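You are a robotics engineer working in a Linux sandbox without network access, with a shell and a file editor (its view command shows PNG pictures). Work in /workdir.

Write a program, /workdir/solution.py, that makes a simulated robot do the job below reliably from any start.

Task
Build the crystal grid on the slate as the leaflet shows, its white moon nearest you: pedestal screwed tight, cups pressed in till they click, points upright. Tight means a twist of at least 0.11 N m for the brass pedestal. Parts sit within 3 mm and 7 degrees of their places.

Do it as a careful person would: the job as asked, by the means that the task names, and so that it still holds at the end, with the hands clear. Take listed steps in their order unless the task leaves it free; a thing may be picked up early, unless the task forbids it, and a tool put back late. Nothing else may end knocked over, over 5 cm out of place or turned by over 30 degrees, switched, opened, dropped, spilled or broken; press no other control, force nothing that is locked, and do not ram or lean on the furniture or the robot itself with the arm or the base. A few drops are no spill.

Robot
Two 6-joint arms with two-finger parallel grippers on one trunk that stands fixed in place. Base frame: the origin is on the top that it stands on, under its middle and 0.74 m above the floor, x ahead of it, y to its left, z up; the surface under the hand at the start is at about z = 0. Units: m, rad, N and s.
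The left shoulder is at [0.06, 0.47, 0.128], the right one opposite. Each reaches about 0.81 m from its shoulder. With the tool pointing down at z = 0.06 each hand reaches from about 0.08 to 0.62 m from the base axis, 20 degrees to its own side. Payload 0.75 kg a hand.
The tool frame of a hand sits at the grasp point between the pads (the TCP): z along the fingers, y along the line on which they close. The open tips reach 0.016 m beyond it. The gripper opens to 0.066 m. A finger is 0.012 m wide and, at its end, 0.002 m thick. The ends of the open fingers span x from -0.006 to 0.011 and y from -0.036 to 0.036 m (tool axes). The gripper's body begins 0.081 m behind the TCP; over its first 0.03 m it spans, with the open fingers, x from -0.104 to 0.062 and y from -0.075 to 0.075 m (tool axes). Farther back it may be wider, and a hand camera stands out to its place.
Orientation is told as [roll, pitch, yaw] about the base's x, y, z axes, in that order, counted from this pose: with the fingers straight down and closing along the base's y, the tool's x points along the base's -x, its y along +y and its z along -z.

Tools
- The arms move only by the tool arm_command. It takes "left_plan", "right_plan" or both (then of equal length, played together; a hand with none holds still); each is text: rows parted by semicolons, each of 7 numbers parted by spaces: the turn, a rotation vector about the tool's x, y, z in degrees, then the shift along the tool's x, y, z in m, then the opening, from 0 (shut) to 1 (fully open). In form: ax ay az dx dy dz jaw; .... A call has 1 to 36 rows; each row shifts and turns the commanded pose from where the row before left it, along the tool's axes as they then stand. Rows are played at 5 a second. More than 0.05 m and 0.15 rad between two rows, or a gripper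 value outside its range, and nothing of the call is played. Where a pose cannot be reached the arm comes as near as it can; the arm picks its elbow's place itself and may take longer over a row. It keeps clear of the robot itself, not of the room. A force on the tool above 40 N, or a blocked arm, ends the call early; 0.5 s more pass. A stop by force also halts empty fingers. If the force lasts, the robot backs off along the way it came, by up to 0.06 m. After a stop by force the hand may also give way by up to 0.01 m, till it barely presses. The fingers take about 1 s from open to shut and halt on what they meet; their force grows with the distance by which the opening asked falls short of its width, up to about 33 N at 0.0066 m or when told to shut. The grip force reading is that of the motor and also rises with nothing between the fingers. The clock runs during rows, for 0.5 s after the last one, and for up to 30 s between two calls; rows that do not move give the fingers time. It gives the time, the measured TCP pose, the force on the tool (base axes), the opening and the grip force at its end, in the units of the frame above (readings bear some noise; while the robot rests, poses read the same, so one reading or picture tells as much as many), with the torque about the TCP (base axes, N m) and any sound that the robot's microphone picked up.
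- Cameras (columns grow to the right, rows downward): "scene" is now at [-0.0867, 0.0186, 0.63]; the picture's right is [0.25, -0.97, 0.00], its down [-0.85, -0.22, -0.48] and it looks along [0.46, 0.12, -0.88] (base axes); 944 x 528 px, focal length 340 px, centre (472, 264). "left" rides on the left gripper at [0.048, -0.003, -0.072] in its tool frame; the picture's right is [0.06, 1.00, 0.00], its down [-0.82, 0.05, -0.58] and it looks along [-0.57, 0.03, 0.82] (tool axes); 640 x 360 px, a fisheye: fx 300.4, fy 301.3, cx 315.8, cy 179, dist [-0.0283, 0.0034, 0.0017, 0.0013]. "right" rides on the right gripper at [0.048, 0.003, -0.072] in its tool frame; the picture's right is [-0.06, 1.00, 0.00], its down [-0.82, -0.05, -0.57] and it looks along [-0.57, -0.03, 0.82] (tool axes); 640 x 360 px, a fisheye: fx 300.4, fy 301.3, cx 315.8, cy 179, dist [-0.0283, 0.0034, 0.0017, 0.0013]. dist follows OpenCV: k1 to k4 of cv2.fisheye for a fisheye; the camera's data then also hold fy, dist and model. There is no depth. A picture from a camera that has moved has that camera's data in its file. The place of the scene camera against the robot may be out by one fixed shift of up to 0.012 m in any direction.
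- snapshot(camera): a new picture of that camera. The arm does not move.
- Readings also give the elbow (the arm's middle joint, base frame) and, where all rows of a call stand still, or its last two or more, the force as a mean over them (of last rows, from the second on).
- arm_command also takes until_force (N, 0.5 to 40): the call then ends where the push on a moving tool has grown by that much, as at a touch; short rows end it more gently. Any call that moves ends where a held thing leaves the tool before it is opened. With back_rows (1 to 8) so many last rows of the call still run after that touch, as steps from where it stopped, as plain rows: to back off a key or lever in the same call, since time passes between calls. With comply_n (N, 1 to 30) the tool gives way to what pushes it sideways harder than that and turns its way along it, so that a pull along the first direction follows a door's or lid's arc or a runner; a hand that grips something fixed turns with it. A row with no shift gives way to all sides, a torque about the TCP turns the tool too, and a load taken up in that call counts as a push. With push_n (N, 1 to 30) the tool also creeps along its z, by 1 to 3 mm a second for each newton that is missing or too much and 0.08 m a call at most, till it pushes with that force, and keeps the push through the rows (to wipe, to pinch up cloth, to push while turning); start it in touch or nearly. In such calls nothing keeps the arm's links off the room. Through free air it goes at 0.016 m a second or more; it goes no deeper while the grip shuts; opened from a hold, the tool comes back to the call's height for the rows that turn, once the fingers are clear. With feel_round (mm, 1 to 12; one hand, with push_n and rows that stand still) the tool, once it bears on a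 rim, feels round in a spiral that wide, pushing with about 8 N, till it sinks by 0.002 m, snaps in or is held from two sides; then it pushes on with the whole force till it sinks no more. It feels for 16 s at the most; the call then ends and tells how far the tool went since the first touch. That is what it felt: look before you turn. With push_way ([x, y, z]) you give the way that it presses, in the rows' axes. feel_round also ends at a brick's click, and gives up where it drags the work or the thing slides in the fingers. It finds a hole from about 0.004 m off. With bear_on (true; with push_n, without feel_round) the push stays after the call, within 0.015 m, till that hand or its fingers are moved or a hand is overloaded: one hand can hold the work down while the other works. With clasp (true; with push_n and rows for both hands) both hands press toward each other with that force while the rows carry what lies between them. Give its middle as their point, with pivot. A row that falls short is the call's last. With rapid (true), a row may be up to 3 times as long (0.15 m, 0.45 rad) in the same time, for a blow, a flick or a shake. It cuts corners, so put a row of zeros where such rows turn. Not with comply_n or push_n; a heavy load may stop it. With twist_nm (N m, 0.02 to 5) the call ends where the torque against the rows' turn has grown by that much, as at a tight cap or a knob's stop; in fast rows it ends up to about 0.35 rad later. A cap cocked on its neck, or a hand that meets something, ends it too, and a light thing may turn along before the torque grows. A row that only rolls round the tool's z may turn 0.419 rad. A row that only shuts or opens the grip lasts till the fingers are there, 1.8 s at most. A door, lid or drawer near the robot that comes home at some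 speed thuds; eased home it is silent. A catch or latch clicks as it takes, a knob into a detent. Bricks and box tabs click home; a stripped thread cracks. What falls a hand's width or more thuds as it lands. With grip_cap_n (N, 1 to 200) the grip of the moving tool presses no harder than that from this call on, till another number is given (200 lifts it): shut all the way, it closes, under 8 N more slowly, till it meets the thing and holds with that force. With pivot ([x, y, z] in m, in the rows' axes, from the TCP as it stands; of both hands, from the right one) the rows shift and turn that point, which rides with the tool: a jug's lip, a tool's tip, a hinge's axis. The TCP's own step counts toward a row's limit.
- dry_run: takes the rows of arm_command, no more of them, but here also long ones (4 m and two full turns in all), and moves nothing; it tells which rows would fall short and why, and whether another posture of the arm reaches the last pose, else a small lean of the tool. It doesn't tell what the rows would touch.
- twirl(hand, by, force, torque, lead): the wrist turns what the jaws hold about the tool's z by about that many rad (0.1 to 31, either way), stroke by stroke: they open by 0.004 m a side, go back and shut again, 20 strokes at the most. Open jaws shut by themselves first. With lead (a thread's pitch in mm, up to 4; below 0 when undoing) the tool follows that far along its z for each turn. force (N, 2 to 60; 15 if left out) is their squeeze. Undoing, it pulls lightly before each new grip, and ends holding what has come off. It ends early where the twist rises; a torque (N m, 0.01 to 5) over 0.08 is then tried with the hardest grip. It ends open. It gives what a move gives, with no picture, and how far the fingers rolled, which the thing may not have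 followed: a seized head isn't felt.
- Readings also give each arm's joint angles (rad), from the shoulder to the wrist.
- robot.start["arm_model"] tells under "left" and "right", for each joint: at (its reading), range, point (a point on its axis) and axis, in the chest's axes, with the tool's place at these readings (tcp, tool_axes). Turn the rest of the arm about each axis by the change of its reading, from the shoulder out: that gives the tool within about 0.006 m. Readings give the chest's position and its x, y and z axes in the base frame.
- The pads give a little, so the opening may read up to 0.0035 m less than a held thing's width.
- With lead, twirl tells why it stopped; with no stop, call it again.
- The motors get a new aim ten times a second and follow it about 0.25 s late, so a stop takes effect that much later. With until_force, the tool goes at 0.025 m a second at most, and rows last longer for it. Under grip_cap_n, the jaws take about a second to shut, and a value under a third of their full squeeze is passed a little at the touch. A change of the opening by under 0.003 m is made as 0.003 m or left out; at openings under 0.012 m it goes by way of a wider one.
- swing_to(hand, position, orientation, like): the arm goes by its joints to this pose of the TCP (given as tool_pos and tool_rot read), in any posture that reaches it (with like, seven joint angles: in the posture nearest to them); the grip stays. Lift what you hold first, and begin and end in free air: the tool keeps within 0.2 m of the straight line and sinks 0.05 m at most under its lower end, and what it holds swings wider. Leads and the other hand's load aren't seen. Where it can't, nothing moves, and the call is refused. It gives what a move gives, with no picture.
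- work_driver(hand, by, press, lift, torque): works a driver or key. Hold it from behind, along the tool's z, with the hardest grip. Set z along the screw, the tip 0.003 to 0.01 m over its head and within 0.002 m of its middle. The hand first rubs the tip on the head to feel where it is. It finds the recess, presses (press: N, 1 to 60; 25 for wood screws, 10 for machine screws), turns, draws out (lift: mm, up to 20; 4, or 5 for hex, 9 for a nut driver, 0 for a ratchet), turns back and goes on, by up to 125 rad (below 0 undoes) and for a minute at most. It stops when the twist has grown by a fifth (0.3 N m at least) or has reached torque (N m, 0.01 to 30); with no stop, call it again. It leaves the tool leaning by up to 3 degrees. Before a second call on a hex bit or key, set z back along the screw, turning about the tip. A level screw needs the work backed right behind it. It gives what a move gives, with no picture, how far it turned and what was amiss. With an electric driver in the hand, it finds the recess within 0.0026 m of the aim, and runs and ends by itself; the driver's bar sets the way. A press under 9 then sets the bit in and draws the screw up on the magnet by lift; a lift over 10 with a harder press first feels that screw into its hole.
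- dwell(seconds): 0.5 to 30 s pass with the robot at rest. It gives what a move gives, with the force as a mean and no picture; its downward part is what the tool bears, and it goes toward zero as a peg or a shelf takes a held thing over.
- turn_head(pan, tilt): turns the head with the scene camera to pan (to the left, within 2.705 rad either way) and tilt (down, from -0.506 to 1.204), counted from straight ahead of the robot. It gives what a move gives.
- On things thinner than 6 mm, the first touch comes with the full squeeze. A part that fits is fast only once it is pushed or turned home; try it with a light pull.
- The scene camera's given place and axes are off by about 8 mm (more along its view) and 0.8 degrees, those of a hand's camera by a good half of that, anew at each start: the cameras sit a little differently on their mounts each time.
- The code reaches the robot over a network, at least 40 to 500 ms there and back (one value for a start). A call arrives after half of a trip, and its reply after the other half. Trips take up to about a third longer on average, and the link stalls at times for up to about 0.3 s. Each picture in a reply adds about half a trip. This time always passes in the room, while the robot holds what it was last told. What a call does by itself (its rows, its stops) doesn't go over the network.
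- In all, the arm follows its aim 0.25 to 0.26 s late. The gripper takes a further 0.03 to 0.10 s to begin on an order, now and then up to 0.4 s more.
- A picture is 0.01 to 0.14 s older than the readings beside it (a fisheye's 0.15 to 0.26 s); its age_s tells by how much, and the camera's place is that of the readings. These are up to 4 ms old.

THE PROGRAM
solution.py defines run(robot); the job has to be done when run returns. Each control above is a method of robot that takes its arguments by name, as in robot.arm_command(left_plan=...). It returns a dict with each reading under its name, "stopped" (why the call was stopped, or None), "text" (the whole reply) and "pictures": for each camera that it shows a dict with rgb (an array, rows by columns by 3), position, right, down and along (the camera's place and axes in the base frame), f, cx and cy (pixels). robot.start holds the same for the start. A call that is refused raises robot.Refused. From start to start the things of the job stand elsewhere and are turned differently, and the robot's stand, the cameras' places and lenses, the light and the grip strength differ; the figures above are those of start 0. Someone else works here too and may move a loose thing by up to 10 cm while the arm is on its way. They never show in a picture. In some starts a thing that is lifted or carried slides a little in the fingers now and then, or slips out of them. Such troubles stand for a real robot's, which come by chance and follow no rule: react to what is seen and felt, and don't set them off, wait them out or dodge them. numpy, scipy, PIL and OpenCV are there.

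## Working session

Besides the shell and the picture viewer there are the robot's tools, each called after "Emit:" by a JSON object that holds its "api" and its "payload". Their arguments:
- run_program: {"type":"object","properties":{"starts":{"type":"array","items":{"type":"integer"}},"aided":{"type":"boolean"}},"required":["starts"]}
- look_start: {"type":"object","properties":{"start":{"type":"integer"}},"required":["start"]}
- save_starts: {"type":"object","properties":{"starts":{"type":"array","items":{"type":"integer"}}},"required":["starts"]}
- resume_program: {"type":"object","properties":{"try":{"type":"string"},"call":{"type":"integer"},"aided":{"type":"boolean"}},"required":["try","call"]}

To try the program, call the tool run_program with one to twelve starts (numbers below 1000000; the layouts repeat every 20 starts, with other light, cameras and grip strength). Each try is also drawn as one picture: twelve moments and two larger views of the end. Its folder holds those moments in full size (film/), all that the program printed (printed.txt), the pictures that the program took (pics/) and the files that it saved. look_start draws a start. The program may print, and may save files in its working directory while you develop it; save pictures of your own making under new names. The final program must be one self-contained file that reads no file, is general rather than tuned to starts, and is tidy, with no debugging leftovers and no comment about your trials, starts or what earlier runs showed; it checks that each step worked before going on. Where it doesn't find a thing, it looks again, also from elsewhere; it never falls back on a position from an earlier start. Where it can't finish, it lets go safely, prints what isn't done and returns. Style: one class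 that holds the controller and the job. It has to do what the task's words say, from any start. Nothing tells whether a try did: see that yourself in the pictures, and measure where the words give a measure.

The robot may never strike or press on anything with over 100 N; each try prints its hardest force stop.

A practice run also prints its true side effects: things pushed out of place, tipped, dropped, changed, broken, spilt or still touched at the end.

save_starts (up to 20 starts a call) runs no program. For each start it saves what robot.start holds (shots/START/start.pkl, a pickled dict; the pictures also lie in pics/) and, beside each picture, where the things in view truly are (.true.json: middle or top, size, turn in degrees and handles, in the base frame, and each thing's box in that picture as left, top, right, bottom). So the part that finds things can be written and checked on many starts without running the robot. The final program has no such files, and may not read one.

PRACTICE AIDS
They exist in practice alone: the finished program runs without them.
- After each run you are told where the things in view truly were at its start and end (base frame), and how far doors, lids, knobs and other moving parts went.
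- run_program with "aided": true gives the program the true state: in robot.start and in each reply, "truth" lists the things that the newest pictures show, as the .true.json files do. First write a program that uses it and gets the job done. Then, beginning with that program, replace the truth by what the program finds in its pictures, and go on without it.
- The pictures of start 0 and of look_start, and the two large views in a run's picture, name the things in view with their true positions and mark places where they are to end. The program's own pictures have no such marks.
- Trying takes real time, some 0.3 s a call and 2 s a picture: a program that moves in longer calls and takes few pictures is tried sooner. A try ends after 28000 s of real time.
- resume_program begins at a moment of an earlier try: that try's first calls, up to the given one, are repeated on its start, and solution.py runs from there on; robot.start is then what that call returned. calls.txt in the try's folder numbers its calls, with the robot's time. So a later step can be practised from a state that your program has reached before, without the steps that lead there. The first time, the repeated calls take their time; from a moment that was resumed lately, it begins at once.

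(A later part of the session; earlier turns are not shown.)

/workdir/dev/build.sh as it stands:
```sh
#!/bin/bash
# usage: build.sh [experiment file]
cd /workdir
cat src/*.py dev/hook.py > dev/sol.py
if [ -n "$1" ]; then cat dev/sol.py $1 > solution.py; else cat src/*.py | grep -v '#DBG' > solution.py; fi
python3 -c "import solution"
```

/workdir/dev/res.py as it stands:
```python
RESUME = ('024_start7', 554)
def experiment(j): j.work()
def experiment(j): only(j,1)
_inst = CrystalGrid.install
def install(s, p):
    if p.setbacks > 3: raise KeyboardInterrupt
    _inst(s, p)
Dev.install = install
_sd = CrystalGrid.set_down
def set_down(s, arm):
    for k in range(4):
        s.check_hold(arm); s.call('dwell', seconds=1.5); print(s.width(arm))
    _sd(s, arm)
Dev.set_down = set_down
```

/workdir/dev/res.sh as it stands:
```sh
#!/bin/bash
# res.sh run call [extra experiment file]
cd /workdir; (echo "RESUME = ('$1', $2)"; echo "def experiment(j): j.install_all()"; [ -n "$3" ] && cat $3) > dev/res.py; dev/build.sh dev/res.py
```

```bash
cd /workdir && cat src/35_see.py src/40_hand.py
```

```text
# ---------------------------------------------------------------- seeing the parts

def make_shape(name, profile, sides=48, rolls=False, fastens=False, topples=0, **measures):
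    """The edges of a solid with so many sides around a profile of (radius, height) in mm."""
    profile = np.array(profile, float)
    radius, height = profile.max(axis=0)
    body = cv2.fillPoly(np.zeros((256, 128), np.uint8), [np.round(4 * profile).astype(int)], 1)
    line = np.vstack([np.linspace(a, b, int(norm(b - a) / 2) + 2)[:-1]
                      for a, b in zip(profile, profile[1:])] + [profile[-1]])
    turn = np.arange(49) * 2 * np.pi / 48
    stretch = np.cos(np.pi / sides) / np.cos(turn % (2 * np.pi / sides) - np.pi / sides)
    ring = np.c_[stretch * np.cos(turn), stretch * np.sin(turn), 0 * turn]
    mesh = (line[:, None, :1] * ring + (line[:, None, 1:] - height / 2) * UP) * MM
    faces = unit(np.cross(mesh[1:, 1:] - mesh[:-1, :-1], mesh[1:, :-1] - mesh[:-1, 1:]))
    level = mesh[1:-1, :-1], mesh[1:-1, 1:], faces[:-1], faces[1:]
    upright = mesh[:-1, :-1], mesh[1:, :-1], faces, np.roll(faces, 1, axis=1)
    starts, ends, near, far = (np.vstack([a.reshape(-1, 3), b.reshape(-1, 3)])
                               for a, b in zip(level, upright))
    return SimpleNamespace(
        name=name, sides=sides, rolls=rolls, fastens=fastens, topples=topples,
        middles=(starts + ends) / 2, spans=ends - starts, faces=np.array([near, far]),
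        sharp=(near * far).sum(axis=1) < np.cos(25 * DEG), body=cv2.erode(body, None),
        skin=np.random.default_rng(0).permutation(mesh[:, :-1].reshape(-1, 3)),
        radius=radius * MM, height=height * MM,
        **{key: np.multiply(value, MM) for key, value in measures.items()})


def in_sight(view, points):
    """Which points lie within a view and clear of its own fingers."""
    pixels = to_pixels(view, points)
    seen = ((pixels > 2) & (pixels < np.array(view.rgb.shape[1::-1]) - 3)).all(axis=-1)
    seen &= unit(points - view.pose[:3, 3]) @ view.pose[:3, 2] > np.cos(62 * DEG)
    if view.tool is None:
        return seen
    eye, local = (apply(inv(view.tool), p) / MM for p in (view.pose[:3, 3], points))
    at_tips = eye + (local - eye) * (FINGER_TIPS / MM - eye[2]) / np.maximum(local[..., 2:] - eye[2], 1)
    ahead, aside = at_tips[..., 0], np.abs(at_tips[..., 1]) - view.width / MM / 2
    return seen & ~((aside > np.maximum(-0.36 * ahead - 2, -1)) & (ahead < np.maximum(12 - 0.6 * aside, -18))
                    & (np.abs(local[..., 1]) > view.width / MM / 2 - 1))


def outline(view, shape, where):
    """The edges that a part shows in a view: their middles, ways across and lengths."""
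    rays = unit(apply(inv(where), view.pose[:3, 3]) - shape.middles)
    near, far = (shape.faces * rays).sum(axis=2) > 0
    drawn = (near != far) | (shape.sharp & near)
    middles, spans, rays = shape.middles[drawn], shape.spans[drawn], rays[drawn]
    along = np.where(shape.sharp[drawn, None], spans, np.cross(rays, shape.faces[:, drawn].sum(axis=0)))
    across = unit(np.cross(along, rays))
    lengths = np.abs((np.cross(across, rays) * spans).sum(axis=1))
    path = middles[:, None] + rays[:, None] * np.geomspace(1.5, 50, 16)[:, None] * MM
    in_body = np.stack([norm(path[..., :2], axis=2), path[..., 2] + shape.height / 2], axis=2) * 4 / MM
    clear = ~sample(shape.body, in_body).any(axis=1) | (shape.sides == 6)
    middles, across = apply(where, middles), across @ where[:3, :3].T
    return middles[clear], across[clear], lengths[clear]


def edge_strength(view, points, across):
    """How sharply a view's colour changes at points: across an edge, and in all."""
    pixels = to_pixels(view, points)
    along = np.cross(across, points - view.pose[:3, 3])
    y, x = np.moveaxis(unit(to_pixels(view, points + MM * along) - pixels), -1, 0)
    xx, xy, yy = np.moveaxis(sample(view.contrast, pixels), -1, 0)
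    return np.sqrt(np.abs(xx * x * x - 2 * xy * x * y + yy * y * y)), np.sqrt(xx + yy)


def likeness(views, shape, where, shifts=np.zeros((1, 3))):
    """For each shift of a part, the share of its edges that the views bear out."""
    agreeing, expected = 0, 0
    for view in views:
        middles, across, lengths = outline(view, shape, where)
        crossing, total = edge_strength(view, middles + shifts[:, None], across)
        seen = lengths * in_sight(view, middles)
        agreeing += (crossing / (total + 1e-6)) ** 16 * total / (total + FAINT_EDGE) @ seen
        expected += seen.sum() + 0.2 * (lengths - seen).sum()
    return agreeing / expected


def fit_part(views, shape, where, doubt):
    """Draws a part's outline onto the edges in the views; doubt is the covariance of its pose."""
    start, steps = where, np.linspace(-1, 1, 41)
    for slack in np.array([1.2, 1.0, 0.8, 0.6, 0.5, 0.4, 0.3, 0.3]) * MM:
        stiffness, pull = inv(doubt), inv(doubt) @ gap(start, where)
        for view in views:
            middles, across, lengths = outline(view, shape, where)
            coarseness = max(1.0, norm(where[:3, 3] - view.pose[:3, 3]) / 0.1)
            offsets = steps * 3 * slack * coarseness
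            strength = edge_strength(view, middles + offsets[:, None, None] * across, across)[0]
            before, here, after = strength[:-2], strength[1:-1], strength[2:]
            peaks = (here > before) & (here >= after)
            merit = peaks * here ** 2 / (here ** 2 + (4 * FAINT_EDGE) ** 2) / (1 + 9 * steps[1:-1, None] ** 2)
            best = merit.argmax(axis=0), np.arange(len(middles))
            bulge = np.maximum(2 * here - before - after, 1e-9)
            miss = offsets[1:-1][best[0]] + ((after - before) / bulge / 2)[best] * np.diff(offsets)[0]
            weight = merit[best] ** 2 * lengths * in_sight(view, middles) / (0.5 * coarseness) ** 2 / MM ** 3
            jacobian = np.c_[across, np.cross(middles - where[:3, 3], across)]
            stiffness = stiffness + jacobian.T * weight @ jacobian
            pull = pull + jacobian.T * weight @ miss
        where = nudge(where, np.linalg.solve(stiffness, pull))
    return where


def spread(shifts, turns, axes=np.eye(4)):
    """A pose's covariance from its doubt in mm along and in degrees about a frame's axes."""
    root = np.kron(np.eye(2), axes[:3, :3]) * np.r_[np.full(3, MM) * shifts, np.full(3, DEG) * turns]
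    return root @ root.T


def contrast_of(rgb):
    """The products xx, xy and yy of a picture's relative slopes in brightness and hue."""
    dx, dy = (cv2.Sobel(blur(rgb, 0.9), cv2.CV_32F, i, 1 - i) / 8 / (blur(rgb, 6) + 12) for i in (1, 0))
    dx, dy = (2.5 * slope - 1.5 * slope.mean(axis=2, keepdims=True) for slope in (dx, dy))
    return np.dstack([(a * b).mean(axis=2) for a, b in ((dx, dx), (dx, dy), (dy, dy))])


def colour_match(view, colour):
    """How well each pixel of a view has a colour, from 0 to 1."""
    low, high = np.float32(COLOURS[colour]).T
    off = cv2.cvtColor(cv2.medianBlur(view.rgb, 5) / view.grey, cv2.COLOR_RGB2HSV) - (low + high) / 2
    off[..., 0] = wrap(off[..., 0], 360)
    return 1 / (1 + ((2 * off / (high - low)) ** 12).sum(axis=2))


def tints_within(view, shape, where, shifts):
    """For each shift of a part, a view's tint at points spread evenly within its outline."""
    points = apply(where, 0.9 * shape.skin)
    cell = view.focal * shape.radius / 4 / norm(where[:3, 3] - view.pose[:3, 3])
    cells = np.round(to_pixels(view, points) / cell) @ (1, 1000)
    points = points[np.unique(cells, return_index=True)[1]]
    return sample(view.tint, to_pixels(view, points + shifts[:, None]))


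def cover(views, shape, where, shifts=np.zeros((1, 3))):
    """For each shift of a part, the mean of the views' tint within its outline."""
    return np.hstack([tints_within(view, shape, where, shifts) for view in views]).mean(axis=1)


def covered_area(views, shape, where, shifts):
    """For each shift of a part, how much of the views' tint its outline takes in."""
    return sum(tints_within(view, shape, where, shifts).sum(axis=1)
               / norm(where[:3, 3] + shifts - view.pose[:3, 3], axis=1) ** 2 for view in views)


def best_shifts(measure, views, shape, poses, shifts, count):
    """Gives each pose the shift that a measure rates best, and keeps so many of the best."""
    scores = np.array([measure(views, shape, where, shifts) for where in poses])
    ranking = np.argsort(-scores.max(axis=1))[:count]
    return [pose(shifts[scores[index].argmax()]) @ poses[index] for index in ranking]


def search_part(views, shape, poses, shifts, doubt, count=2):
    """The pose, near one of these, whose edges the views bear out best, and its likeness."""
    fits = [fit_part(views, shape, where, doubt)
            for where in best_shifts(likeness, views, shape, poses, shifts, count)]
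    return max(((where, likeness(views, shape, where)[0]) for where in fits), key=lambda fit: fit[1])


def spins(shape, where):
    """The pose turned about the part's axis in the ways that look different."""
    return [where @ pose(turn=UP * angle * DEG) for angle in np.arange(0, 360 / shape.sides, 7.5)]


def search_fallen_part(views, shape, position):
    """The pose and the likeness of a part that lies in any way near a position."""
    turns = [pose(turn=UP * heading) @ pose(turn=AHEAD * tilt)
             for tilt in np.arange(0, shape.topples + 1, 15) * DEG
             for heading in np.linspace(0, 2 * np.pi, int(22 * np.sin(tilt)) + 1, endpoint=False)]
    rough, = best_shifts(covered_area, views, shape, [pose(position) @ turn for turn in turns[::8]],
                         grid(5 * MM, 25 * MM, 25 * MM, 30 * MM), 1)
    poses = [spun for measure in (cover, covered_area)
             for where in best_shifts(measure, views, shape, [pose(rough[:3, 3]) @ turn for turn in turns],
                                      grid(3 * MM, 9 * MM, 9 * MM, 9 * MM), 40)
             for spun in spins(shape, where)[::2]]
    return search_part(views, shape, poses, grid(1.3 * MM, 4 * MM, 4 * MM, 4 * MM), spread(3, 8), 10)


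def search_held_part(view, shape, held):
    """The pose of a part that was gripped in a given way, but may have slid between the pads."""
    axes, doubt = view.tool[:3, :3].T, spread((2, 0.5, 2), (0.5, 4, 0.5), view.tool)
    where, score = search_part([view], shape, [view.tool @ held], grid(MM, 0, 0, 0), doubt)
    slid = [view.tool @ pose(PADS, LEFT * pitch * DEG) @ pose(-PADS) @ spun
            for pitch in range(-30, 31, 6) for spun in spins(shape, held)[::4]]
    shifts = grid(1.2 * MM, 12 * MM, 0, 12 * MM) @ axes
    elsewhere, other_score = search_part([view], shape, slid, shifts, doubt, 4)
    if other_score > 1.2 * score:
        where = elsewhere
    if shape is PEDESTAL and pitch_of(held) < MOST_PITCH:
        # Held by its low bowl, it can also swing toward one of the fingers.
        rim = apply(where, UP * shape.height / 2)
        swung = [pose(rim, turn) @ pose(-rim) @ where for turn in grid(3 * DEG, 18 * DEG, 21 * DEG, 0) @ axes]
        shifts = grid(1.2 * MM, 2.4 * MM, 2.4 * MM, 3.6 * MM) @ axes
        where, _ = search_part([view], shape, swung, shifts, spread(2, (4, 4, 0.5), view.tool), 6)
    return where


def from_above(view, image, level):
    """A level grid of points over the table, and the values that an image of a view has there."""
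    points = (grid(2 * MM, 0.36, 0.52, 0) + UP * level).reshape(361, -1, 3)
    return points, sample(image, to_pixels(view, points))


def find_blobs(view, shape):
    """The places, best first, where a view's tint shows a patch as large as a part."""
    points, tint = from_above(view, view.tint, shape.stored)
    patches = blur(tint, shape.radius / MM / 3) - blur(tint, shape.radius / MM * 1.5)
    peaks = (patches == cv2.dilate(patches, np.ones((11, 11)))) & (patches > 0.2)
    return points[peaks][np.argsort(-patches[peaks])[:8]]


def find_leaflet(view):
    """Points of the sheet that leans behind the slate; none where there is no such sheet."""
    points, white = from_above(view, colour_match(view, "white"), TABLE_LEVEL)
    paper = points[(white > 0.5) & (points[..., 0] > SLATE_RADIUS)]
    if len(paper) < 2000:
        return np.zeros((0, 3))
    foot = paper[paper[:, 0] < np.percentile(paper[:, 0], 20)]
    right, left = np.percentile(foot[:, 1], [1, 99])
    sheet = grid(8 * MM, 0, (left - right) / 2 + 0.02, 0.15) + UP * 0.15
    return apply(pose((np.percentile(foot[:, 0], 2), (left + right) / 2, TABLE_LEVEL), LEFT * 0.45), sheet)


def ball_profile(radius):
    return [(radius * np.sin(a), radius - radius * np.cos(a)) for a in np.linspace(0, np.pi, 37)]


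# topples: the most, in degrees, by which a fallen part tilts. The other measures are in mm.
# top, waist: where the pads take a part along and across its axis, and its width there.
# rack: the level on which it waits. stored, seated: the level of its middle there and on the slate.
# entry: how far it goes down into its seat. sunk: from what height on the seat guides it.
PEDESTAL = make_shape(
    "pedestal", [(0, 0), (14, 0), (14, 11.5), (8, 16), (8, 37), (16.8, 43), (16.8, 55), (14, 55),
                 (14, 46), (0, 46)], fastens=True, topples=180,
    top=(20, 34), waist=(-21, 28), rack=-16, stored=11, seated=27.5, entry=10, sunk=5.5)
CUP = make_shape(
    "cup", [(0, 0), (4, 0), (4, 10), (11.85, 10), (11.85, 24), (9.5, 24), (9.5, 18), (0, 18)],
    fastens=True, topples=180,
    top=(8.5, 24), waist=(2.5, 24), rack=-3, stored=-0.7, seated=2, entry=10, sunk=4.5)
POINT = make_shape(
    "point", [(0, 0), (11.55, 0), (11.55, 42), (1.2, 56), (0, 56)], sides=6, topples=135,
    top=(4, 20), waist=(-18, 20), rack=-3, stored=13.5, seated=16.5, entry=11.5, sunk=3.5)
BALL = make_shape(
    "ball", ball_profile(14.6), rolls=True,
    top=(-1, 30), waist=(0, 30), rack=-9, stored=4.5, seated=25.6, entry=3, sunk=2)
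AMETHYST = make_shape(
    "amethyst", ball_profile(21.9), rolls=True,
    top=(-3, 44), waist=(0, 44), rack=-9, stored=10.5, seated=72, entry=5, sunk=2)

# The leaflet's steps: the kind of part, its colours and their places.
STEPS = [(PEDESTAL, ["brass"], [0 * UP]),
         (CUP, ["brass"] * 6, HOLES),
         (POINT, ["pink", "white"] * 3, SOCKETS),
         (BALL, ["yellow", "orange", "red", "blue", "teal", "green"], HOLES),
         (AMETHYST, ["purple"], [0 * UP])]


class Setback(Exception):
    """A step did not work out."""


# ---------------------------------------------------------------- the hand

@functools.lru_cache
def hand_balls(opening):
    """Balls (x, y, z, radius) that fill the gripper and its wedge-like fingers, in the tool's frame."""
    balls = [(x, y, -96, 20) for x in range(-90, 51, 20) for y in range(-60, 61, 20)]
    balls += [(52, y, -82, 22) for y in (-10, 10)]
    for back in np.r_[1:14:2, 17:34:4, 40:89:8]:
        radius = min(1 + 0.23 * back, 13.5)
        balls += [(PADS[0] / MM + x, side * (opening / MM / 2 + radius), FINGER_TIPS / MM - back, radius)
                  for x in np.linspace(-1, 1, 5) * (5 + 0.2 * back) for side in (-1, 1)]
    return np.array(balls) * MM


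def gaps_between_hands(tool, opening, other_tool, other_opening):
    """How far each ball of one hand is from the other hand."""
    balls, others = hand_balls(opening), hand_balls(other_opening)
    distances = cdist(apply(tool, balls[:, :3]), apply(other_tool, others[:, :3]))
    return (distances - others[:, 3]).min(axis=1) - balls[:, 3]


def crowding(gaps):
    """What it costs to come as near to things as that."""
    return 0.01 * (np.maximum(4 - gaps / MM, 0) ** 2).sum()


def pitch_of(held):
    """The angle between the fingers and the axis of a part that they hold."""
    return tilt_of(FINGERS_DOWN @ held)


def ways_to_hold(shape, pitches, depths=(0,)):
    """Poses of a part in the tool's frame that have its sides squarely between the pads."""
    rolls = np.arange(0, 360, 30 if shape is POINT else 15) * DEG
    return [pose(PADS + UP * depth, LEFT * pitch) @ FINGERS_DOWN
            @ pose(-UP * (shape.top if abs(pitch) < 45 * DEG else shape.waist)[0], UP * roll)
            for pitch, roll, depth in itertools.product(pitches, rolls, depths)]


def ways_to_pinch():
    """Poses of a part in the tool's frame that have its two ends between the pads."""
    return [pose(PADS, AHEAD * side * 90 * DEG) @ pose(turn=UP * roll * DEG)
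            for side in (-1, 1) for roll in range(0, 360, 10)]


def by_its_ends(shape, held):
    return not shape.rolls and abs(held[1, 2]) > 0.8


def grasp_of(shape, held):
    """Where along its axis the pads should have a part that they hold so, and its width there."""
    if by_its_ends(shape, held):
        return 0, shape.height
    return shape.top if pitch_of(held) < 45 * DEG else shape.waist


def awkwardness(shape, held):
    """What it costs to hold a part so: by its ends, askew, by two edges, or with the very tips."""
    if by_its_ends(shape, held):
        return 6
    # From this pitch on, the other hand has room to take the part by its top.
    roomy = 114 if shape is CUP else 85
    askew = np.interp(pitch_of(held) / DEG, (0, 20, 40, roomy - 15, roomy, roomy + 25),
                      (0, 0.5, 5, 5, 1.5, 0.7))
    by_edges = shape is POINT and np.sin(3 * np.arctan2(held[1, 0], held[1, 1])) ** 2
    off_the_pads = norm(apply(held, UP * grasp_of(shape, held)[0]) - PADS)
    return askew * (not shape.rolls) + by_edges + 0.25 * off_the_pads / MM


def tools_at(position, point=PADS):
    """Tool poses, turned and leant in many ways, that have a point of theirs at a position."""
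    return [hand_pose(position, yaw * DEG) @ pose(turn=LEFT * lean * DEG) @ pose(-point)
            for yaw in range(0, 360, 15) for lean in range(-36, 37, 6)]
```

```bash
cd /workdir && cat src/50_ctl.py; cat dev/hook.py; cat dev/x2.py; cat dev/full.py; cat dev/sum.sh
```

```text
class CrystalGrid:
    """Drives the two arms and builds the grid. Its world frame is the slate's at the start."""

    def __init__(self, robot):
        self.robot = robot
        self.readings = dict(robot.start)
        self.clicks = 0
        self.arms = {name: self.describe_arm(name) for name in SIDE}
        self.head = SimpleNamespace(foot=np.eye(4), grey=None)
        self.slate = np.eye(4)
        self.leaflet = self.fixtures = np.zeros((0, 3))
        self.chance = np.random.default_rng(0)
        self.parts = [SimpleNamespace(name=f"{colour} {shape.name}", shape=shape, colour=colour,
                                      seat=pose(place + UP * shape.seated), where=None, not_at=[],
                                      strayed=False, fixed=False, done=False, setbacks=0)
                      for shape, colours, places in STEPS for colour, place in zip(colours, places)]

    # ------------------------------------------------------------ the controller

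    def describe_arm(self, name):
        """An arm's model, with room for its errors, its aim and what it holds."""
        start = self.robot.start
        model = start["arm_model"][name]
        chest = np.array(start["chest position"])
        tool = pose(chest + model["tcp"],
                    Rotation.from_matrix(np.transpose(model["tool_axes"])).as_rotvec())
        chain = SimpleNamespace(axes=unit(np.array(model["axis"])[REAL_JOINTS]),
                                points=np.array(model["point"])[REAL_JOINTS] + chest,
                                angles=np.array(model["at"])[REAL_JOINTS],
                                limits=np.array(model["range"])[REAL_JOINTS], tool=tool)
        mount = inv(self.read_tool(name)) @ given_pose(start["pictures"][name])
        return SimpleNamespace(
            name=name, side=SIDE[name], chain=chain, given_mount=mount,
            foot=np.eye(4), offsets=np.zeros(6), mount=mount, grey=None,
            angles=chain.angles, aim=chain.angles, aim_known=False, heading=np.zeros(6),
            bias=np.zeros(6), parked=False, blocked=[],
            opening=FULL_OPENING, part=None, held=None, tries=0)

    def read_tool(self, name):
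        turn = Rotation.from_euler("xyz", self.readings[name + "_tool_rot"]).as_rotvec()
        return pose(self.readings[name + "_tool_pos"], turn) @ FINGERS_DOWN

    def call(self, control, **arguments):
        """Works one of the robot's controls and takes note of the readings and of clicks."""
        try:
            reply = getattr(self.robot, control)(**arguments)
        except self.robot.Refused as refusal:
            raise Setback(f"{control} was refused: {refusal}") from refusal
        self.readings.update(reply)
        self.clicks += any(line.startswith("heard") and ("snap" in line or "click" in line)
                           for line in reply["text"].splitlines())
        for name, arm in self.arms.items():
            coarse = np.array(self.readings[name + "_joint angles"])[REAL_JOINTS]
            fine = inverse(arm.chain, self.read_tool(name), coarse)
            arm.angles = coarse if fine is None or np.abs(fine - coarse).max() > 0.05 else fine
        return reply

    def check(self, arm, reply):
        """Makes sure that a move ran to its end, and that nothing has left the fingers."""
        trouble = reply["stopped"]
        if trouble or "out of reach" in reply["text"]:
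            arm.aim, arm.aim_known = arm.angles - self.trail(arm, arm.angles, 0), False
            arm.blocked.append(self.tool(arm))
            trouble = trouble or f"the {arm.name} arm fell short"
        for hand in self.arms.values():
            if hand.part and self.width(hand) < 10 * MM:
                trouble = f"it slipped out of the {hand.name} hand"
                self.lose(hand.part)
                hand.part = None
        if trouble:
            raise Setback(trouble)

    def tool(self, arm, angles=None):
        """Where the tool truly is in the world, now or at other joint readings."""
        return arm.foot @ forward(arm.chain, (arm.angles if angles is None else angles) + arm.offsets)[0]

    def width(self, arm):
        return self.readings[arm.name + "_width"]

    def bears_down(self, arm):
        return self.readings[arm.name + "_force"][2] > 8

    def other(self, arm):
        return next(other for other in self.arms.values() if other is not arm)

    def solve(self, arm, tool, near):
        """The joint readings at which the tool truly is at this pose; None if out of reach."""
        angles = inverse(arm.chain, inv(arm.foot) @ tool, near + arm.offsets)
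        if angles is None:
            return None
        angles = angles - arm.offsets
        low, high = arm.chain.limits.T
        within = ((angles > low + 0.08) & (angles < high - 0.08)).all()
        return angles if within and angles[1] > -SHOULDER_BACK else None

    def posture(self, arm, tool, wrist=1.5):
        """Joint readings for a pose with the arm neither stretched nor folded up, or None."""
        balls, shoulder = hand_balls(FULL_OPENING), apply(inv(tool) @ arm.foot, arm.chain.points[1])
        if (norm(balls[:, :3] - shoulder, axis=1) - balls[:, 3]).min() < SHOULDER_ROOM:
            return None
        facing = wrap(self.bearing(arm, tool) - self.bearing(arm, arm.foot @ arm.chain.tool))
        first = arm.chain.angles[0] + arm.chain.axes[0, 2] * facing
        angles = self.solve(arm, tool, np.array([first, 0.2, 1.6, 0, wrist, 0]))
        at_ease = (angles is not None and angles[1] > 0.1 - SHOULDER_BACK and angles[2] > 0.6
                   and abs(angles[4]) > 0.3 and abs(angles[5]) < 2.85)
        return angles if at_ease else None

    def bearing(self, arm, where):
        """The direction from an arm's shoulder to a pose."""
        way = where[:3, 3] - apply(arm.foot, arm.chain.points[0])
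        return np.arctan2(way[1], way[0])

    def trail(self, arm, angles, heading):
        """How far the joints rest from their aim, by weight and by friction."""
        reach = norm(forward(arm.chain, angles)[0][:2, 3] - arm.chain.points[0, :2])
        sag = np.array([0, 40 * reach, 10, 0, 0, 0])
        friction = np.array([4, 22 * reach, 7, 1.5, 2, 4.5])
        return (sag - friction * heading) / 1000 + arm.bias

    def play(self, arm, aims):
        """Leads the arm's aim through these joint angles, in rows as long as are allowed."""
        rows, last = [], arm.aim
        for aim in aims:
            way = forward(arm.chain, (last + aim) / 2)[1] @ (aim - last)
            most = 0.14 if np.any(aim[:5] != last[:5]) else 0.4
            count = int(max(norm(way[:3]) / 0.047, norm(way[3:]) / most)) + 1
            for ahead in np.linspace(last, aim, count + 1)[1:]:
                step = gap(inv(forward(arm.chain, last)[0]) @ forward(arm.chain, ahead)[0], np.eye(4))
                row = [*step[3:] / DEG, *step[:3], arm.opening / FULL_OPENING]
                rows.append((" ".join(f"{value:.6f}" for value in row), ahead))
                last = ahead
        arm.parked = False
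        for first in range(0, len(rows), 36):
            plan, reached = zip(*rows[first:first + 36])
            reply = self.call("arm_command", **{arm.name + "_plan": "; ".join(plan)})
            arm.aim = reached[-1]
            self.check(arm, reply)

    def move(self, arm, *goals, speed=0.2, rest=0, free=True):
        """Takes the tool along straight lines through true poses."""
        start, angles, aims = self.tool(arm), arm.angles, []
        for goal in goals:
            way = gap(goal, start)
            count = int(max(norm(way[:3]) / min(speed / 5, 0.036), norm(way[3:]) / 0.11)) + 1
            for index in range(1, count + 1):
                ahead = self.solve(arm, nudge(start, way * index / count), angles)
                if ahead is None:
                    raise Setback(f"the {arm.name} arm does not reach there")
                arm.heading = np.clip((ahead - angles) * count / 0.002, -1, 1)
                aims.append(ahead - self.trail(arm, ahead, arm.heading))
                angles = ahead
            start = goal
        self.play(arm, aims + aims[-1:] * rest)
        if free and not self.bears_down(arm):
            arm.bias = np.clip(arm.bias + 0.4 * (arm.angles - angles), -0.02, 0.02)

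    def settle(self, arm, goal, within=0.6 * MM):
        """Inches the tool onto a pose that it has nearly reached, unless it meets something."""
        for _ in range(6):
            miss = gap(inv(goal) @ self.tool(arm), np.eye(4))
            there = norm(miss[:2]) < within and abs(miss[2]) < within + MM and norm(miss[3:]) < DEG
            if there or self.bears_down(arm):
                return
            self.move(arm, goal, speed=0.05)

    def press(self, arm, goal, *forces):
        """Aims beyond a pose so that the soft joints push down there with these forces, one a row."""
        angles = inverse(arm.chain, inv(arm.foot) @ goal, arm.angles + arm.offsets) - arm.offsets
        lever = UP @ arm.foot[:3, :3] @ forward(arm.chain, angles + arm.offsets)[1][:3]
        rest = angles - self.trail(arm, angles, arm.heading)
        self.play(arm, [rest - lever * force / JOINT_STIFFNESS for force in forces])

    def grip(self, arm, opening):
        arm.opening = min(opening, FULL_OPENING)
        self.play(arm, [arm.aim])

    def swing(self, arm, angles):
        """Goes to a posture by the joints, which also makes the arm's aim known."""
        aim = angles - self.trail(arm, angles, 0)
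        tool = forward(arm.chain, aim)[0]
        turn = Rotation.from_matrix((tool @ FINGERS_DOWN)[:3, :3]).as_euler("xyz")
        reply = self.call("swing_to", hand=arm.name, position=tool[:3, 3].tolist(),
                          orientation=turn.tolist(), like=np.insert(aim, 2, 0).tolist())
        arm.aim, arm.aim_known, arm.parked = aim, True, False
        self.check(arm, reply)

    def sweep(self, arm, end):
        """Goes to a posture in free air, even one that has the wrist bent the other way."""
        aims = [angles - self.trail(arm, angles, 0) for angles in level_path(arm.chain, arm.angles, end)]
        self.play(arm, aims[1:] + aims[-1:] * 2)
        print('  sweep', end * 10, (arm.angles - end) * 1e3, np.abs(np.diff(aims, axis=0)).max(axis=0) * 100) #DBG

    def look(self, arm=None):
        """A new view from a hand's camera, or from the head's."""
        name = arm.name if arm else "scene"
        picture = self.call("snapshot", camera=name)["pictures"][name]
        if arm is None:
            return make_view(picture, self.head.foot @ given_pose(picture), grey=self.head.grey, tool=None)
        tool = self.tool(arm)
        return make_view(picture, tool @ arm.mount, grey=arm.grey, tool=tool, width=self.width(arm))

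    def calibrate(self, arm):
        """Learns the arm's and its camera's errors from views of the slate."""
        sightings, greys, foot, errors = [], [], arm.foot, np.zeros(len(ARM_DOUBT))

        def adopt(values):
            arm.foot = nudge(np.eye(4), values[:6]) @ foot
            arm.offsets = np.r_[0, values[6:11]]
            arm.mount = nudge(arm.given_mount, values[11:])

        def misses(step):
            adopt(errors + step)
            return np.concatenate([(errors + step) / ARM_DOUBT] + [
                gap(camera @ inv(arm.mount), self.tool(arm, angles)) * trust
                / np.repeat([0.15 * MM, 0.05 * DEG], 3) for angles, camera, trust in sightings])

        for x, y, z, yaw, roll, pitch in CALIBRATION_POSES:
            self.move(arm, hand_pose((x, y * arm.side, z), yaw * arm.side, (roll * arm.side, pitch)), rest=2)
            view = self.look(arm)
            slate, agreeing = find_slate(view, self.slate, 0.06, np.arange(-2, 3) * 3 * DEG, 0.6)
            if agreeing > 500 and (len(sightings) < 4 or norm(slate[:3, 3]) < 5 * MM):
                view.pose = inv(slate) @ view.pose
                sightings.append((arm.angles, view.pose, min(1.0, agreeing / 2000)))
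                greys.append(slate_grey(view))
                for _ in range(3):
                    value, jacobian = slopes(misses, len(errors))
                    errors -= np.linalg.lstsq(jacobian, value, rcond=None)[0]
                adopt(errors)
            print(arm.name, agreeing, gap(slate, np.eye(4)) * U, round((misses(0) ** 2).sum())) #DBG
        if len(sightings) < 5 or norm(misses(0)) > 30:
            adopt(0 * errors)
            raise Setback(f"the {arm.name} hand does not see the slate clearly")
        arm.grey = np.median(greys, axis=0)

    # ------------------------------------------------------------ moving about

    def surroundings(self, without=None):
        """Points on everything that the hands have to keep clear of, and the level below it."""
        points = [self.fixtures, self.leaflet, apply(self.slate, disc(SLATE_RADIUS, 0))]
        points += [apply(part.where, part.shape.skin) for part in self.parts
                   if part.where is not None and part is not without]
        floor = min(MAT_LEVEL, apply(without.where, without.shape.skin)[:, 2].min()) if without else MAT_LEVEL
        return cKDTree(np.vstack(points), balanced_tree=False), max(floor, TABLE_LEVEL)

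    def gaps(self, balls, tools, surroundings):
        """How far each ball of a hand is from the surroundings at some tool poses."""
        tree, floor = surroundings
        middles = np.array([apply(tool, balls[:, :3]) for tool in tools])
        distances = tree.query(middles, distance_upper_bound=0.04)[0]
        return np.minimum(distances, middles[..., 2] - floor) - balls[:, 3]

    def choose(self, arm, tools, openings, without=None, extra=0):
        """Which of some tool poses is the handiest that is within reach and clear of things."""
        leans = np.array([lean_of(tool) for tool in tools])
        twists = np.abs([wrap(yaw_of(tool) - self.bearing(arm, tool)) for tool in tools])
        costs = np.where(leans < MOST_LEAN, 3 * leans + 0.3 * twists + extra, np.inf)
        openings, surroundings = np.broadcast_to(openings, len(tools)), self.surroundings(without)
        best, least = None, 15
        for index in np.argsort(costs):
            if costs[index] > least:
                break
            way_in = [drawn_back(tools[index], distance) for distance in (0, 10 * MM, 25 * MM)]
            gaps = self.gaps(hand_balls(openings[index]), way_in, surroundings)
            alike = [norm(gap(tools[index], tool) / np.repeat([0.1, 0.6], 3)) < 1 for tool in arm.blocked]
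            cost = costs[index] + crowding(gaps.min(axis=0)) + 2 * sum(alike)
            if cost < least and all(self.posture(arm, tool) is not None for tool in way_in[::2]):
                best, least = index, cost
        if best is None:
            raise Setback(f"the {arm.name} hand does not get there")
        print('  choose %.2f of %.2f lean %.0f yaw %.0f' % (costs[best], least, tilt_of(tools[best] @ FINGERS_DOWN) / DEG, wrap(yaw_of(tools[best]) - self.bearing(arm, tools[best])) / DEG)) #DBG
        return best

    def ease(self, arm, tool):
        """The pose leant toward or away from the shoulder by as little as it takes to reach it."""
        across = pose(turn=UP * self.bearing(arm, tool))[:3, 1]
        for lean in sorted(np.arange(-42, 43, 3) * DEG, key=abs):
            leant = nudge(tool, np.r_[0, 0, 0, across * lean])
            if self.posture(arm, leant) is not None:
                return leant
        raise Setback(f"the {arm.name} arm does not reach there")

    def travel(self, arm, goal):
        """Takes the hand and its load up, across as low as is clear, and down to a pose."""
        goal, balls, surroundings = self.ease(arm, goal), hand_balls(self.width(arm)), self.surroundings()
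        if arm.part:
            balls = np.vstack([balls, np.c_[apply(arm.held, arm.part.shape.skin[:150]), np.zeros(150)]])
        if arm.angles[4] < 0.3 or lean_of(self.tool(arm)) > MOST_LEAN + 3 * DEG:
            self.sweep(arm, self.posture(arm, self.ease(arm, raised(goal, MEETING[2] - goal[2, 3]))))
        end, distance = self.posture(arm, goal), norm(gap(goal, self.tool(arm))[:3])
        count = int(max(distance / 0.025, np.abs(end - arm.angles).max() / 0.1)) + 2
        path = [self.tool(arm, angles) for angles in np.linspace(arm.angles, end, count)]
        levels = np.linspace(path[0][2, 3], goal[2, 3], count)
        for plateau in np.arange(min(levels.min(), 0.15), 0.16, 0.008):
            route = [raised(tool, max(level, plateau) - tool[2, 3]) for tool, level in zip(path, levels)]
            if self.gaps(balls, route, surroundings).min() > 14 * MM:
                break
        speed = 0.1 if arm.part and arm.part.shape.rolls else 0.2
        self.move(arm, *(self.ease(arm, tool) for tool in route), goal, speed=speed, rest=2)

    def parking(self, arm):
        return arm.foot @ hand_pose(PARKING * (1, arm.side, 1))

    def park(self, arm):
        if not arm.parked and self.tool(arm)[2, 3] > MEETING[2] - 0.03:
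            self.sweep(arm, self.posture(arm, self.parking(arm)))
        elif not arm.parked:
            self.travel(arm, self.parking(arm))
        arm.parked = True


import pickle, time, traceback, io, builtins
np.set_printoptions(precision=1, suppress=True, linewidth=200)
U = np.array([1e3] * 3 + [180 / np.pi] * 3)
RESUME = None
_dbg = []
def print(*a, **k):
    line = ' '.join(map(str, a)); _dbg.append(line)
    if any(w in line for w in ('Traceback', 'Not done', 'Getting')): builtins.print(line[-150:] if 'Trace' in line else line[:50])
SHAPES = {s.name: s for s, _, _ in STEPS}
def dumps(x):
    f = io.BytesIO()
    class P(pickle.Pickler):
        def persistent_id(self, o): return o.name if isinstance(o, SimpleNamespace) and hasattr(o, 'skin') else None
    P(f).dump(x); return f.getvalue()
def loads(b):
    class P(pickle.Unpickler):
        def persistent_load(self, n): return SHAPES[n]
    return P(io.BytesIO(b)).load()
class Dev(CrystalGrid):
    def __init__(self, robot):
        self.log = []; self.views = []
        if RESUME is None: return super().__init__(robot)
        self.restore(*RESUME); self.robot = robot; self.readings.update(robot.start)
    def restore(self, run, call, D=None):
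        D = D or pickle.load(open(f'/workdir/runs/{run}/log.pkl', 'rb')); self.log = D['log'][:call]; self.views = []
        CrystalGrid.__init__(self, SimpleNamespace(start=pickle.load(open('/workdir/shots/0/start.pkl', 'rb'))))
        for e in self.log: self.readings.update(e['o'])
        old = loads(D['log'][call]['before'] if call < len(D['log']) and 'before' in D['log'][call] else D['last'] if 'last' in D else self.log[-1]['state'])
        for n, a in self.arms.items(): old['arms'][n] = SimpleNamespace(**{**vars(a), **vars(old['arms'][n])})
        for p, q in zip(old.get('parts', []), self.parts): vars(p).update({**vars(q), **vars(p)})
        vars(self).update(old); vars(self).update(D.get('big', {}))
    def call(self, control, **k):
        before = dumps(self.state())
        o = super().call(control, **k)
        self.log.append(dict(control=control, k=k, o={a: b for a, b in o.items() if a != 'pictures'}, before=before))
        ex = [l for l in o['text'].split('\n') if not l.startswith(('left_', 'right_', 'chest', 'clock', 'head pan', 'taken', 'left joints', 'right joints'))]
        if ex or o.get('stopped'): print('  [%d]' % len(self.log), control, ex)
        return o
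    def state(self): return {a: b for a, b in vars(self).items() if a not in ('robot', 'log', 'views', 'readings', 'fixtures', 'leaflet')}
    def look(self, arm=None):
        v = super().look(arm)
        self.views.append(dict(call=len(self.log), name=arm.name if arm else 'scene',
            png=cv2.imencode('.png', v.rgb.astype(np.uint8))[1], **{a: b for a, b in vars(v).items() if np.size(b) < 1000}))
        return v
    def say(self, t, arm, g):
        r, n = self.readings, arm.name
        print('%4d %5.0fs' % (len(self.log), r['clock']), t, gap(self.tool(arm), g) * U, 'F', r[n + '_force'], r[n + '_ft_torque'][2], 'w %.1f' % (self.width(arm) * 1e3), r[n + '_grasp_force'])
    def tag(self, **k):
        if self.views: self.views[-1].update(k, part=getattr(self, 'now', None))
    def truth(self, name): return [t for t in self.readings.get('truth', []) if name in t['name']]
    def save(self): pickle.dump(dict(log=self.log, views=self.views, last=dumps(self.state()), big=dict(fixtures=self.fixtures, leaflet=self.leaflet)), open('log.pkl', 'wb'))
def run(robot):
    job = Dev(robot)
    try: experiment(job)
    except BaseException: print(traceback.format_exc())
    finally:
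        job.save(); open('dbg.txt', 'w').write('\n'.join(_dbg) + '\n')
DROPS = {}
def _play(self, arm, aims):
    f = getattr(self, 'drop_now', None)
    if f is None or not arm.part: return CrystalGrid.play(self, arm, aims)
    self.drop_now = None
    real = self.call; n = [0]
    def call(control, **k):
        key = arm.name + '_plan'; rows = k[key].split('; '); cut = int(f * len(rows))
        rows = [r if i < cut else r.rsplit(' ', 1)[0] + ' %.3f' % ((self.width(arm) + 9 * MM) / FULL_OPENING) for i, r in enumerate(rows)]
        del self.call
        return real(control, **{key: '; '.join(rows)})
    print('DROP', arm.part.name, '%.2f' % f, len(self.log))
    self.call = call
    CrystalGrid.play(self, arm, aims)
    CrystalGrid.play(self, arm, [arm.aim])
def _travel(self, arm, goal, **k):
    if arm.part and DROPS.get(arm.part.name):
        if not getattr(arm.part, 'dropped', False):
            self.drop_now = DROPS[arm.part.name].pop(0); arm.part.dropped = True
    return CrystalGrid.travel(self, arm, goal, **k)
Dev.play, Dev.travel = _play, _travel
def only(j, n):
    """work till n more parts are done"""
    goal = sum(p.done for p in j.parts) + n; nxt = CrystalGrid.next_part
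    Dev.next_part = lambda s: None if sum(p.done for p in s.parts) >= goal else nxt(s)
    j.install_all()
def experiment(j):
    rng = np.random.default_rng(int(abs(j.readings['left_tool_pos'][0]) * 1e4) + int(j.readings['pictures']['scene']['rgb'].sum()))
    for p in j.parts:
        if rng.random() < dict(cup=0.45, point=0.3, pedestal=0.4, ball=0.12, amethyst=0.4)[p.shape.name]: DROPS.setdefault(p.name, []).append(rng.uniform(0.1, 0.8))
    j.build()
def experiment(j): j.build()
#!/bin/bash
for r in "$@"; do echo "#### $r"; grep -E "^(DROP|The |Getting|Clearing|Not done|Trace)|STUDY|SLID|handover|gone|stopped|STOP" /workdir/runs/$r/dbg.txt | sed -E 's/^(Not done).*/\1/; s/ +/ /g; s/^ held.*\| //; s/(handover cost [0-9.]+ pitch [0-9]+ [0-9]+).*/\1/' | cut -c1-110 | uniq -c | sed -E 's/^ +1 //'; done
```

```bash
cd /workdir && ls runs | tail -12; ls runs/035_start125; grep -n '^==\|^The\|DROP\|drop' runs/035_start125/dbg.txt | tail -40
```

```text
033_start4
033_start5
033_start6
034_start10
034_start14
034_start5
035_start120
035_start121
035_start122
035_start123
035_start124
035_start125
calls.txt
dbg.txt
film
film.png
log.pkl
pics
printed.txt
solution.py
95:== brass cup 231
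130:== brass cup 285
139:DROP brass cup 0.44 292
140:The brass cup: it slipped out of the right hand.
141:== brass cup 294
144:== brass cup 298
164:== brass cup 319
184:== brass cup 340
205:== brass cup 367
225:== brass cup 393
244:== white point 419
253:DROP white point 0.20 426
254:The white point: it slipped out of the left hand.
255:== white point 428
258:== white point 432
278:== pink point 455
295:== white point 473
304:DROP white point 0.41 480
305:The white point: it slipped out of the left hand.
306:== white point 482
309:== white point 487
328:== pink point 512
347:== pink point 539
364:== white point 560
373:DROP white point 0.18 568
374:The white point: it slipped out of the right hand.
375:== white point 570
378:== white point 574
408:== orange ball 618
424:== blue ball 636
440:== green ball 655
457:== yellow ball 673
474:== red ball 697
483:DROP red ball 0.65 706
484:The red ball: it slipped out of the right hand.
485:== red ball 708
488:== red ball 712
507:== teal ball 738
524:== purple amethyst 755
542:The crystal grid is built.
```

```bash
cd /workdir && dev/res.sh 035_start125 755 && tail -3 solution.py
```

```text
    j.install_all()
RESUME = ('035_start125', 755)
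def experiment(j): j.install_all()
```

Emit:
{"api": "resume_program", "payload": {"try": "035_start125", "call": 755, "aided": true}}

```text
start 125: the program ran to its end; ended at 1432 s after 103 calls; force stops 0; side effects: none; picture: runs/036_start125/film.png
truly, at the start (base frame, m): amethyst ball middle [0.323, -0.23, 0.036], turned 90.0 degrees; red stone ball middle [0.176, -0.265, 0.03], turned 90.0 degrees; milky quartz point middle [0.118, 0.34, 0.039], turned 98.0 degrees; orange stone ball middle [0.176, 0.265, 0.03], turned 90.0 degrees; pink calcite point middle [0.183, 0.34, 0.039], turned 115.0 degrees; yellow stone ball middle [0.108, -0.265, 0.03], turned 90.0 degrees; milky quartz point middle [0.248, 0.34, 0.039], turned 132.0 degrees; green stone ball middle [0.108, 0.265, 0.03], turned 90.0 degrees; pink calcite point middle [0.118, -0.34, 0.039], turned 149.0 degrees; teal stone ball middle [0.244, -0.265, 0.03], turned 90.0 degrees; milky quartz point middle [0.183, -0.34, 0.039], turned 166.0 degrees; blue stone ball middle [0.244, 0.265, 0.03], turned 90.0 degrees; pink calcite point middle [0.248, -0.34, 0.039], turned -177.0 degrees; brass pedestal middle [0.323, 0.23, 0.037], turned 90.0 degrees; brass cup middle [0.118, 0.195, 0.025], turned 90.0 degrees; brass cup middle [0.178, 0.195, 0.025], turned 90.0 degrees
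truly, at the end (base frame, m): amethyst ball middle [0.218, 0.0, 0.097], turned 120.0 degrees; red stone ball middle [0.124, 0.054, 0.052], turned 179.0 degrees; milky quartz point middle [0.156, 0.0, 0.042], turned 90.0 degrees; orange stone ball middle [0.218, 0.108, 0.052], turned 90.0 degrees; pink calcite point middle [0.187, 0.053, 0.042], turned 90.0 degrees; yellow stone ball middle [0.312, 0.054, 0.052], turned 75.0 degrees; milky quartz point middle [0.249, 0.053, 0.042], turned 150.0 degrees; green stone ball middle [0.312, -0.054, 0.052], turned 105.0 degrees; pink calcite point middle [0.187, -0.054, 0.042], turned 150.0 degrees; teal stone ball middle [0.218, -0.108, 0.052], turned 106.0 degrees; milky quartz point middle [0.248, -0.054, 0.042], turned -150.0 degrees; blue stone ball middle [0.124, -0.054, 0.052], turned 45.0 degrees; pink calcite point middle [0.28, -0.001, 0.042], turned -150.0 degrees; brass pedestal middle [0.218, 0.0, 0.053], turned 39.0 degrees; brass cup middle [0.124, 0.054, 0.028], turned 90.0 degrees; brass cup middle [0.218, 0.108, 0.028], turned 75.0 degrees
```

```bash
cd /workdir && cut -c1-160 runs/036_start125/dbg.txt
```

```text
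== purple amethyst 755
  choose 0.03 of 0.03 lean 0 yaw -7
  far  [ 1.  -0.1  0.2 -0.   0.  -0.2] 0.83 0.98
  choose 0.02 of 0.02 lean 0 yaw 3
  grip pitch 0 cost 0.00 
  near [-0.2 -0.1  0.8  0.  -0.  -0.1] 0.80
 761  1239s at grasp [ 0.7  0.3  1.1  0.2 -0.3  0.2] F [-0.8, -0.3, 1.9] 0.06 w 62.0 0.0
 762  1241s gripped [ 0.5  0.4  0.7  0.2 -0.2  0. ] F [-2.9, -1.5, 2.0] 0.07 w 42.5 33.7
  choose 0.02 of 0.02 lean 0 yaw 4
  held [-2.2  0.  -5.7] -> [ 0.1  0.1  0.1 -0.  -0.  -0. ] 0.48 w 42.5 
  slate [ 0.  -0.3 -0.2  0.   0.   0.1] 1516
  choose 0.02 of 0.02 lean 0 yaw 4
 771  1254s lined up [ 0.1 -0.7  6.4 -0.3 -0.1 -0.2] F [1.8, 3.2, -3.0] 0.07 w 42.5 33.3
 772  1255s sink [-1.   0.2  2.   0.1  0.1  0. ] F [1.2, 2.8, -0.1] -0.02 w 42.5 32.6
 773  1256s sink [-0.6  0.4  1.6  0.2 -0.   0.1] F [-0.2, 0.4, 3.2] 0.0 w 42.5 33.0
  slate [-0.1 -0.2  0.1 -0.   0.1  0. ] 1611
  PUT [0.  0.1 0.3 0.1 0.1 0. ] 0.61 purple amethyst
  slate [-0.1 -0.4  0.3  0.1 -0.1 -0. ] 840
  choose 0.03 of 0.03 lean 0 yaw -6
  slate [-0.1 -0.2  0.3 -0.  -0.   0.1] 1927
  PUT [-0.4  0.8  0.  -0.1  0.  -0. ] 0.81 teal ball
  choose 0.03 of 0.03 lean 0 yaw -6
  slate [ 0.2 -0.5 -0.1  0.  -0.  -0. ] 2092
  PUT [-0.1  0.6 -0.1  0.   0.1  0. ] 0.69 blue ball
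  choose 0.01 of 0.01 lean 0 yaw 2
  slate [ 0.  -0.2 -0.2 -0.1  0.   0.1] 1394
  PUT [-0.6  0.5  0.  -0.1 -0.  -0. ] 0.77 green ball
  choose 0.01 of 0.01 lean 0 yaw 2
  slate [ 0.  -0.4 -0.1 -0.   0.   0.1] 1963
  PUT [ 0.2 -0.  -0.  -0.4 -0.6 -0.6] 0.26 pink point
The pink point is no longer seen in its seat.
  choose 0.03 of 0.03 lean 0 yaw -5
  slate [ 0.2 -0.5  0.1  0.  -0.   0.1] 2074
  PUT [-0.3  0.4  0.1  1.5 -0.9  0.1] 0.59 white point
  choose 0.02 of 0.02 lean 0 yaw 4
  slate [ 0.  -0.4 -0.3  0.   0.   0.1] 1478
  PUT [0.1 0.2 0.2 0.1 0.  0. ] 0.64 purple amethyst
  choose 0.02 of 0.02 lean 0 yaw -3
  slate [ 0.  -0.4 -0.1  0.  -0.1 -0. ] 2019
  PUT [ 0.4  0.6  0.1  0.1 -0.3  0.2] 0.58 white point
  choose 0.02 of 0.02 lean 0 yaw -5
  slate [-0.  -0.4 -0.2 -0.   0.   0. ] 1433
  PUT [-0.   0.1  0.1  1.6 -1.1  0.2] 0.56 pink point
  choose 0.01 of 0.01 lean 0 yaw -1
  slate [-0.3 -0.3 -0.1  0.   0.1  0. ] 2067
  PUT [ 0.3 -0.3  0.1 -0.2  0.4  0.5] 0.55 pink point
  choose 0.03 of 0.03 lean 0 yaw 6
  slate [-0.2 -0.5 -0.3 -0.  -0.  -0. ] 2338
  PUT [ 0.1  0.1  0.   1.6  1.  -0.3] 0.64 white point
  choose 0.04 of 0.04 lean 0 yaw 7
  slate [-0.  -0.2 -0.  -0.  -0.  -0. ] 2139
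  PUT [-0.  -0.2 -0.1 -0.1  0.  -0. ] 0.88 red ball
  choose 0.00 of 0.00 lean 0 yaw -0
  slate [-0.3 -0.7 -0.1 -0.   0.   0. ] 1691
  PUT [ 0.  -0.2 -0.  -0.1 -0.1  0. ] 0.90 yellow ball
  choose 0.04 of 0.04 lean 0 yaw 7
  slate [-0.1 -0.7 -0.1 -0.  -0.1 -0. ] 2063
  PUT [ 0.  -0.2 -0.1 -0.1  0.  -0. ] 0.91 orange ball
== pink point 806
  choose 0.03 of 0.03 lean 0 yaw -5
  choose 0.02 of 0.02 lean 0 yaw -5
  choose 0.01 of 0.01 lean 0 yaw 2
  STUDY pink point [-29.7 -45.2  21.3] tilt 21 0.57 0.55
  choose 1.17 of 1.17 lean 8 yaw -12
  grip pitch 18 cost 0.67 
  near [-0.1  0.1 -0.3 -0.2 -0.2  0.2] 0.61
 816  1362s at grasp [-0.5  0.5 -0.3  0.1  0.  -0.1] F [0.9, 1.0, 2.0] 0.02 w 31.6 0.0
 817  1363s gripped [ 0.2  0.2 -0.8  0.1 -0.2  0.1] F [0.2, 1.3, 2.3] 0.01 w 18.7 33.4
  choose 1.25 of 1.25 lean 18 yaw -13
  held [ -3.1   0.  -11. ] -> [ 0.2  0.2  0.3  0.2  0.5 -0.1] 0.55 w 18.7 
  slate [ 0.1 -0.5  0.2 -0.  -0.  -0. ] 1335
 822  1370s lined up [-0.   0.1 14.5  0.  -0.2  0.1] F [-0.8, 1.7, 0.9] 0.05 w 18.7 32.7
 823  1372s sink [-0.4 -0.6  9.5 -0.3 -0.   0.3] F [-1.1, -1.6, 2.0] -0.01 w 18.7 32.8
 824  1372s sink [-0.   0.5  5.4  0.2  0.   0.3] F [0.7, 1.3, 1.9] 0.03 w 18.7 33.0
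 825  1374s sink [-0.5  0.   1.5  0.1  0.2  0.1] F [0.2, 0.7, 1.6] 0.02 w 18.7 32.9
  slate [ 0.1 -0.3  0.2 -0.1  0.   0.1] 1537
  PUT [-0.4 -0.2  0.1  0.1 -0.1  0.2] 0.55 pink point
  slate [-0.  -0.4  0.2 -0.  -0.2 -0.1] 861
  choose 0.03 of 0.03 lean 0 yaw -6
  slate [-0.  -0.5  0.  -0.1 -0.1  0. ] 1716
  PUT [-0.2  0.9  0.1  0.   0.2  0. ] 0.82 teal ball
  choose 0.03 of 0.03 lean 0 yaw -6
  slate [ 0.3 -0.5 -0.  -0.  -0.  -0. ] 1678
  PUT [ 0.1  0.8 -0.1 -0.  -0.  -0. ] 0.72 blue ball
  choose 0.01 of 0.01 lean 0 yaw 2
  slate [-0.  -0.2 -0.1 -0.   0.   0.1] 1316
  PUT [-0.5  0.5  0.1  0.1  0.   0. ] 0.77 green ball
  choose 0.01 of 0.01 lean 0 yaw 2
  slate [-0.2 -0.5 -0.1 -0.   0.1  0.1] 1624
  PUT [-0.3 -0.   0.1  0.8 -0.6  0.3] 0.53 pink point
  choose 0.03 of 0.03 lean 0 yaw -5
  slate [ 0.2 -0.4 -0.   0.1 -0.   0. ] 2030
  PUT [-0.2  0.3  0.   1.2 -1.   0.2] 0.57 white point
  choose 0.02 of 0.02 lean 0 yaw -3
  slate [ 0.2 -0.3 -0.  -0.  -0.   0. ] 1844
  PUT [ 0.3  0.5  0.1 -0.  -0.2  0.3] 0.58 white point
  choose 0.02 of 0.02 lean 0 yaw 4
  slate [-0.  -0.4 -0.  -0.   0.1  0. ] 1401
  PUT [ 0.   0.3  0.2  0.  -0.2 -0. ] 0.63 purple amethyst
  choose 0.02 of 0.02 lean 0 yaw -5
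  slate [-0.  -0.5 -0.  -0.   0.1  0.1] 1353
  PUT [-0.1  0.1  0.1  1.4 -0.9  0.2] 0.56 pink point
  choose 0.01 of 0.01 lean 0 yaw -1
  slate [-0.  -0.2  0.   0.   0.   0. ] 2050
  PUT [0.2 0.  0.1 0.9 0.5 0.4] 0.58 pink point
  choose 0.03 of 0.03 lean 0 yaw 6
  slate [-0.3 -0.7 -0.3 -0.  -0.1  0.1] 2333
  PUT [ 0.2 -0.   0.1  1.4  0.7  0.3] 0.63 white point
  choose 0.04 of 0.04 lean 0 yaw 7
  slate [-0.2  0.  -0.3  0.   0.1  0.1] 2121
  PUT [ 0.1 -0.3 -0.   0.1  0.1 -0. ] 0.88 red ball
  choose 0.00 of 0.00 lean 0 yaw -0
  slate [-0.3 -0.6 -0.4  0.  -0.1 -0.1] 1641
  PUT [-0.  -0.3 -0.  -0.1 -0.1 -0. ] 0.92 yellow ball
  choose 0.04 of 0.04 lean 0 yaw 7
  slate [ 0.  -0.8 -0.3  0.   0.1 -0. ] 2010
  PUT [ 0.2 -0.2 -0.  -0.1  0.  -0. ] 0.91 orange ball
```

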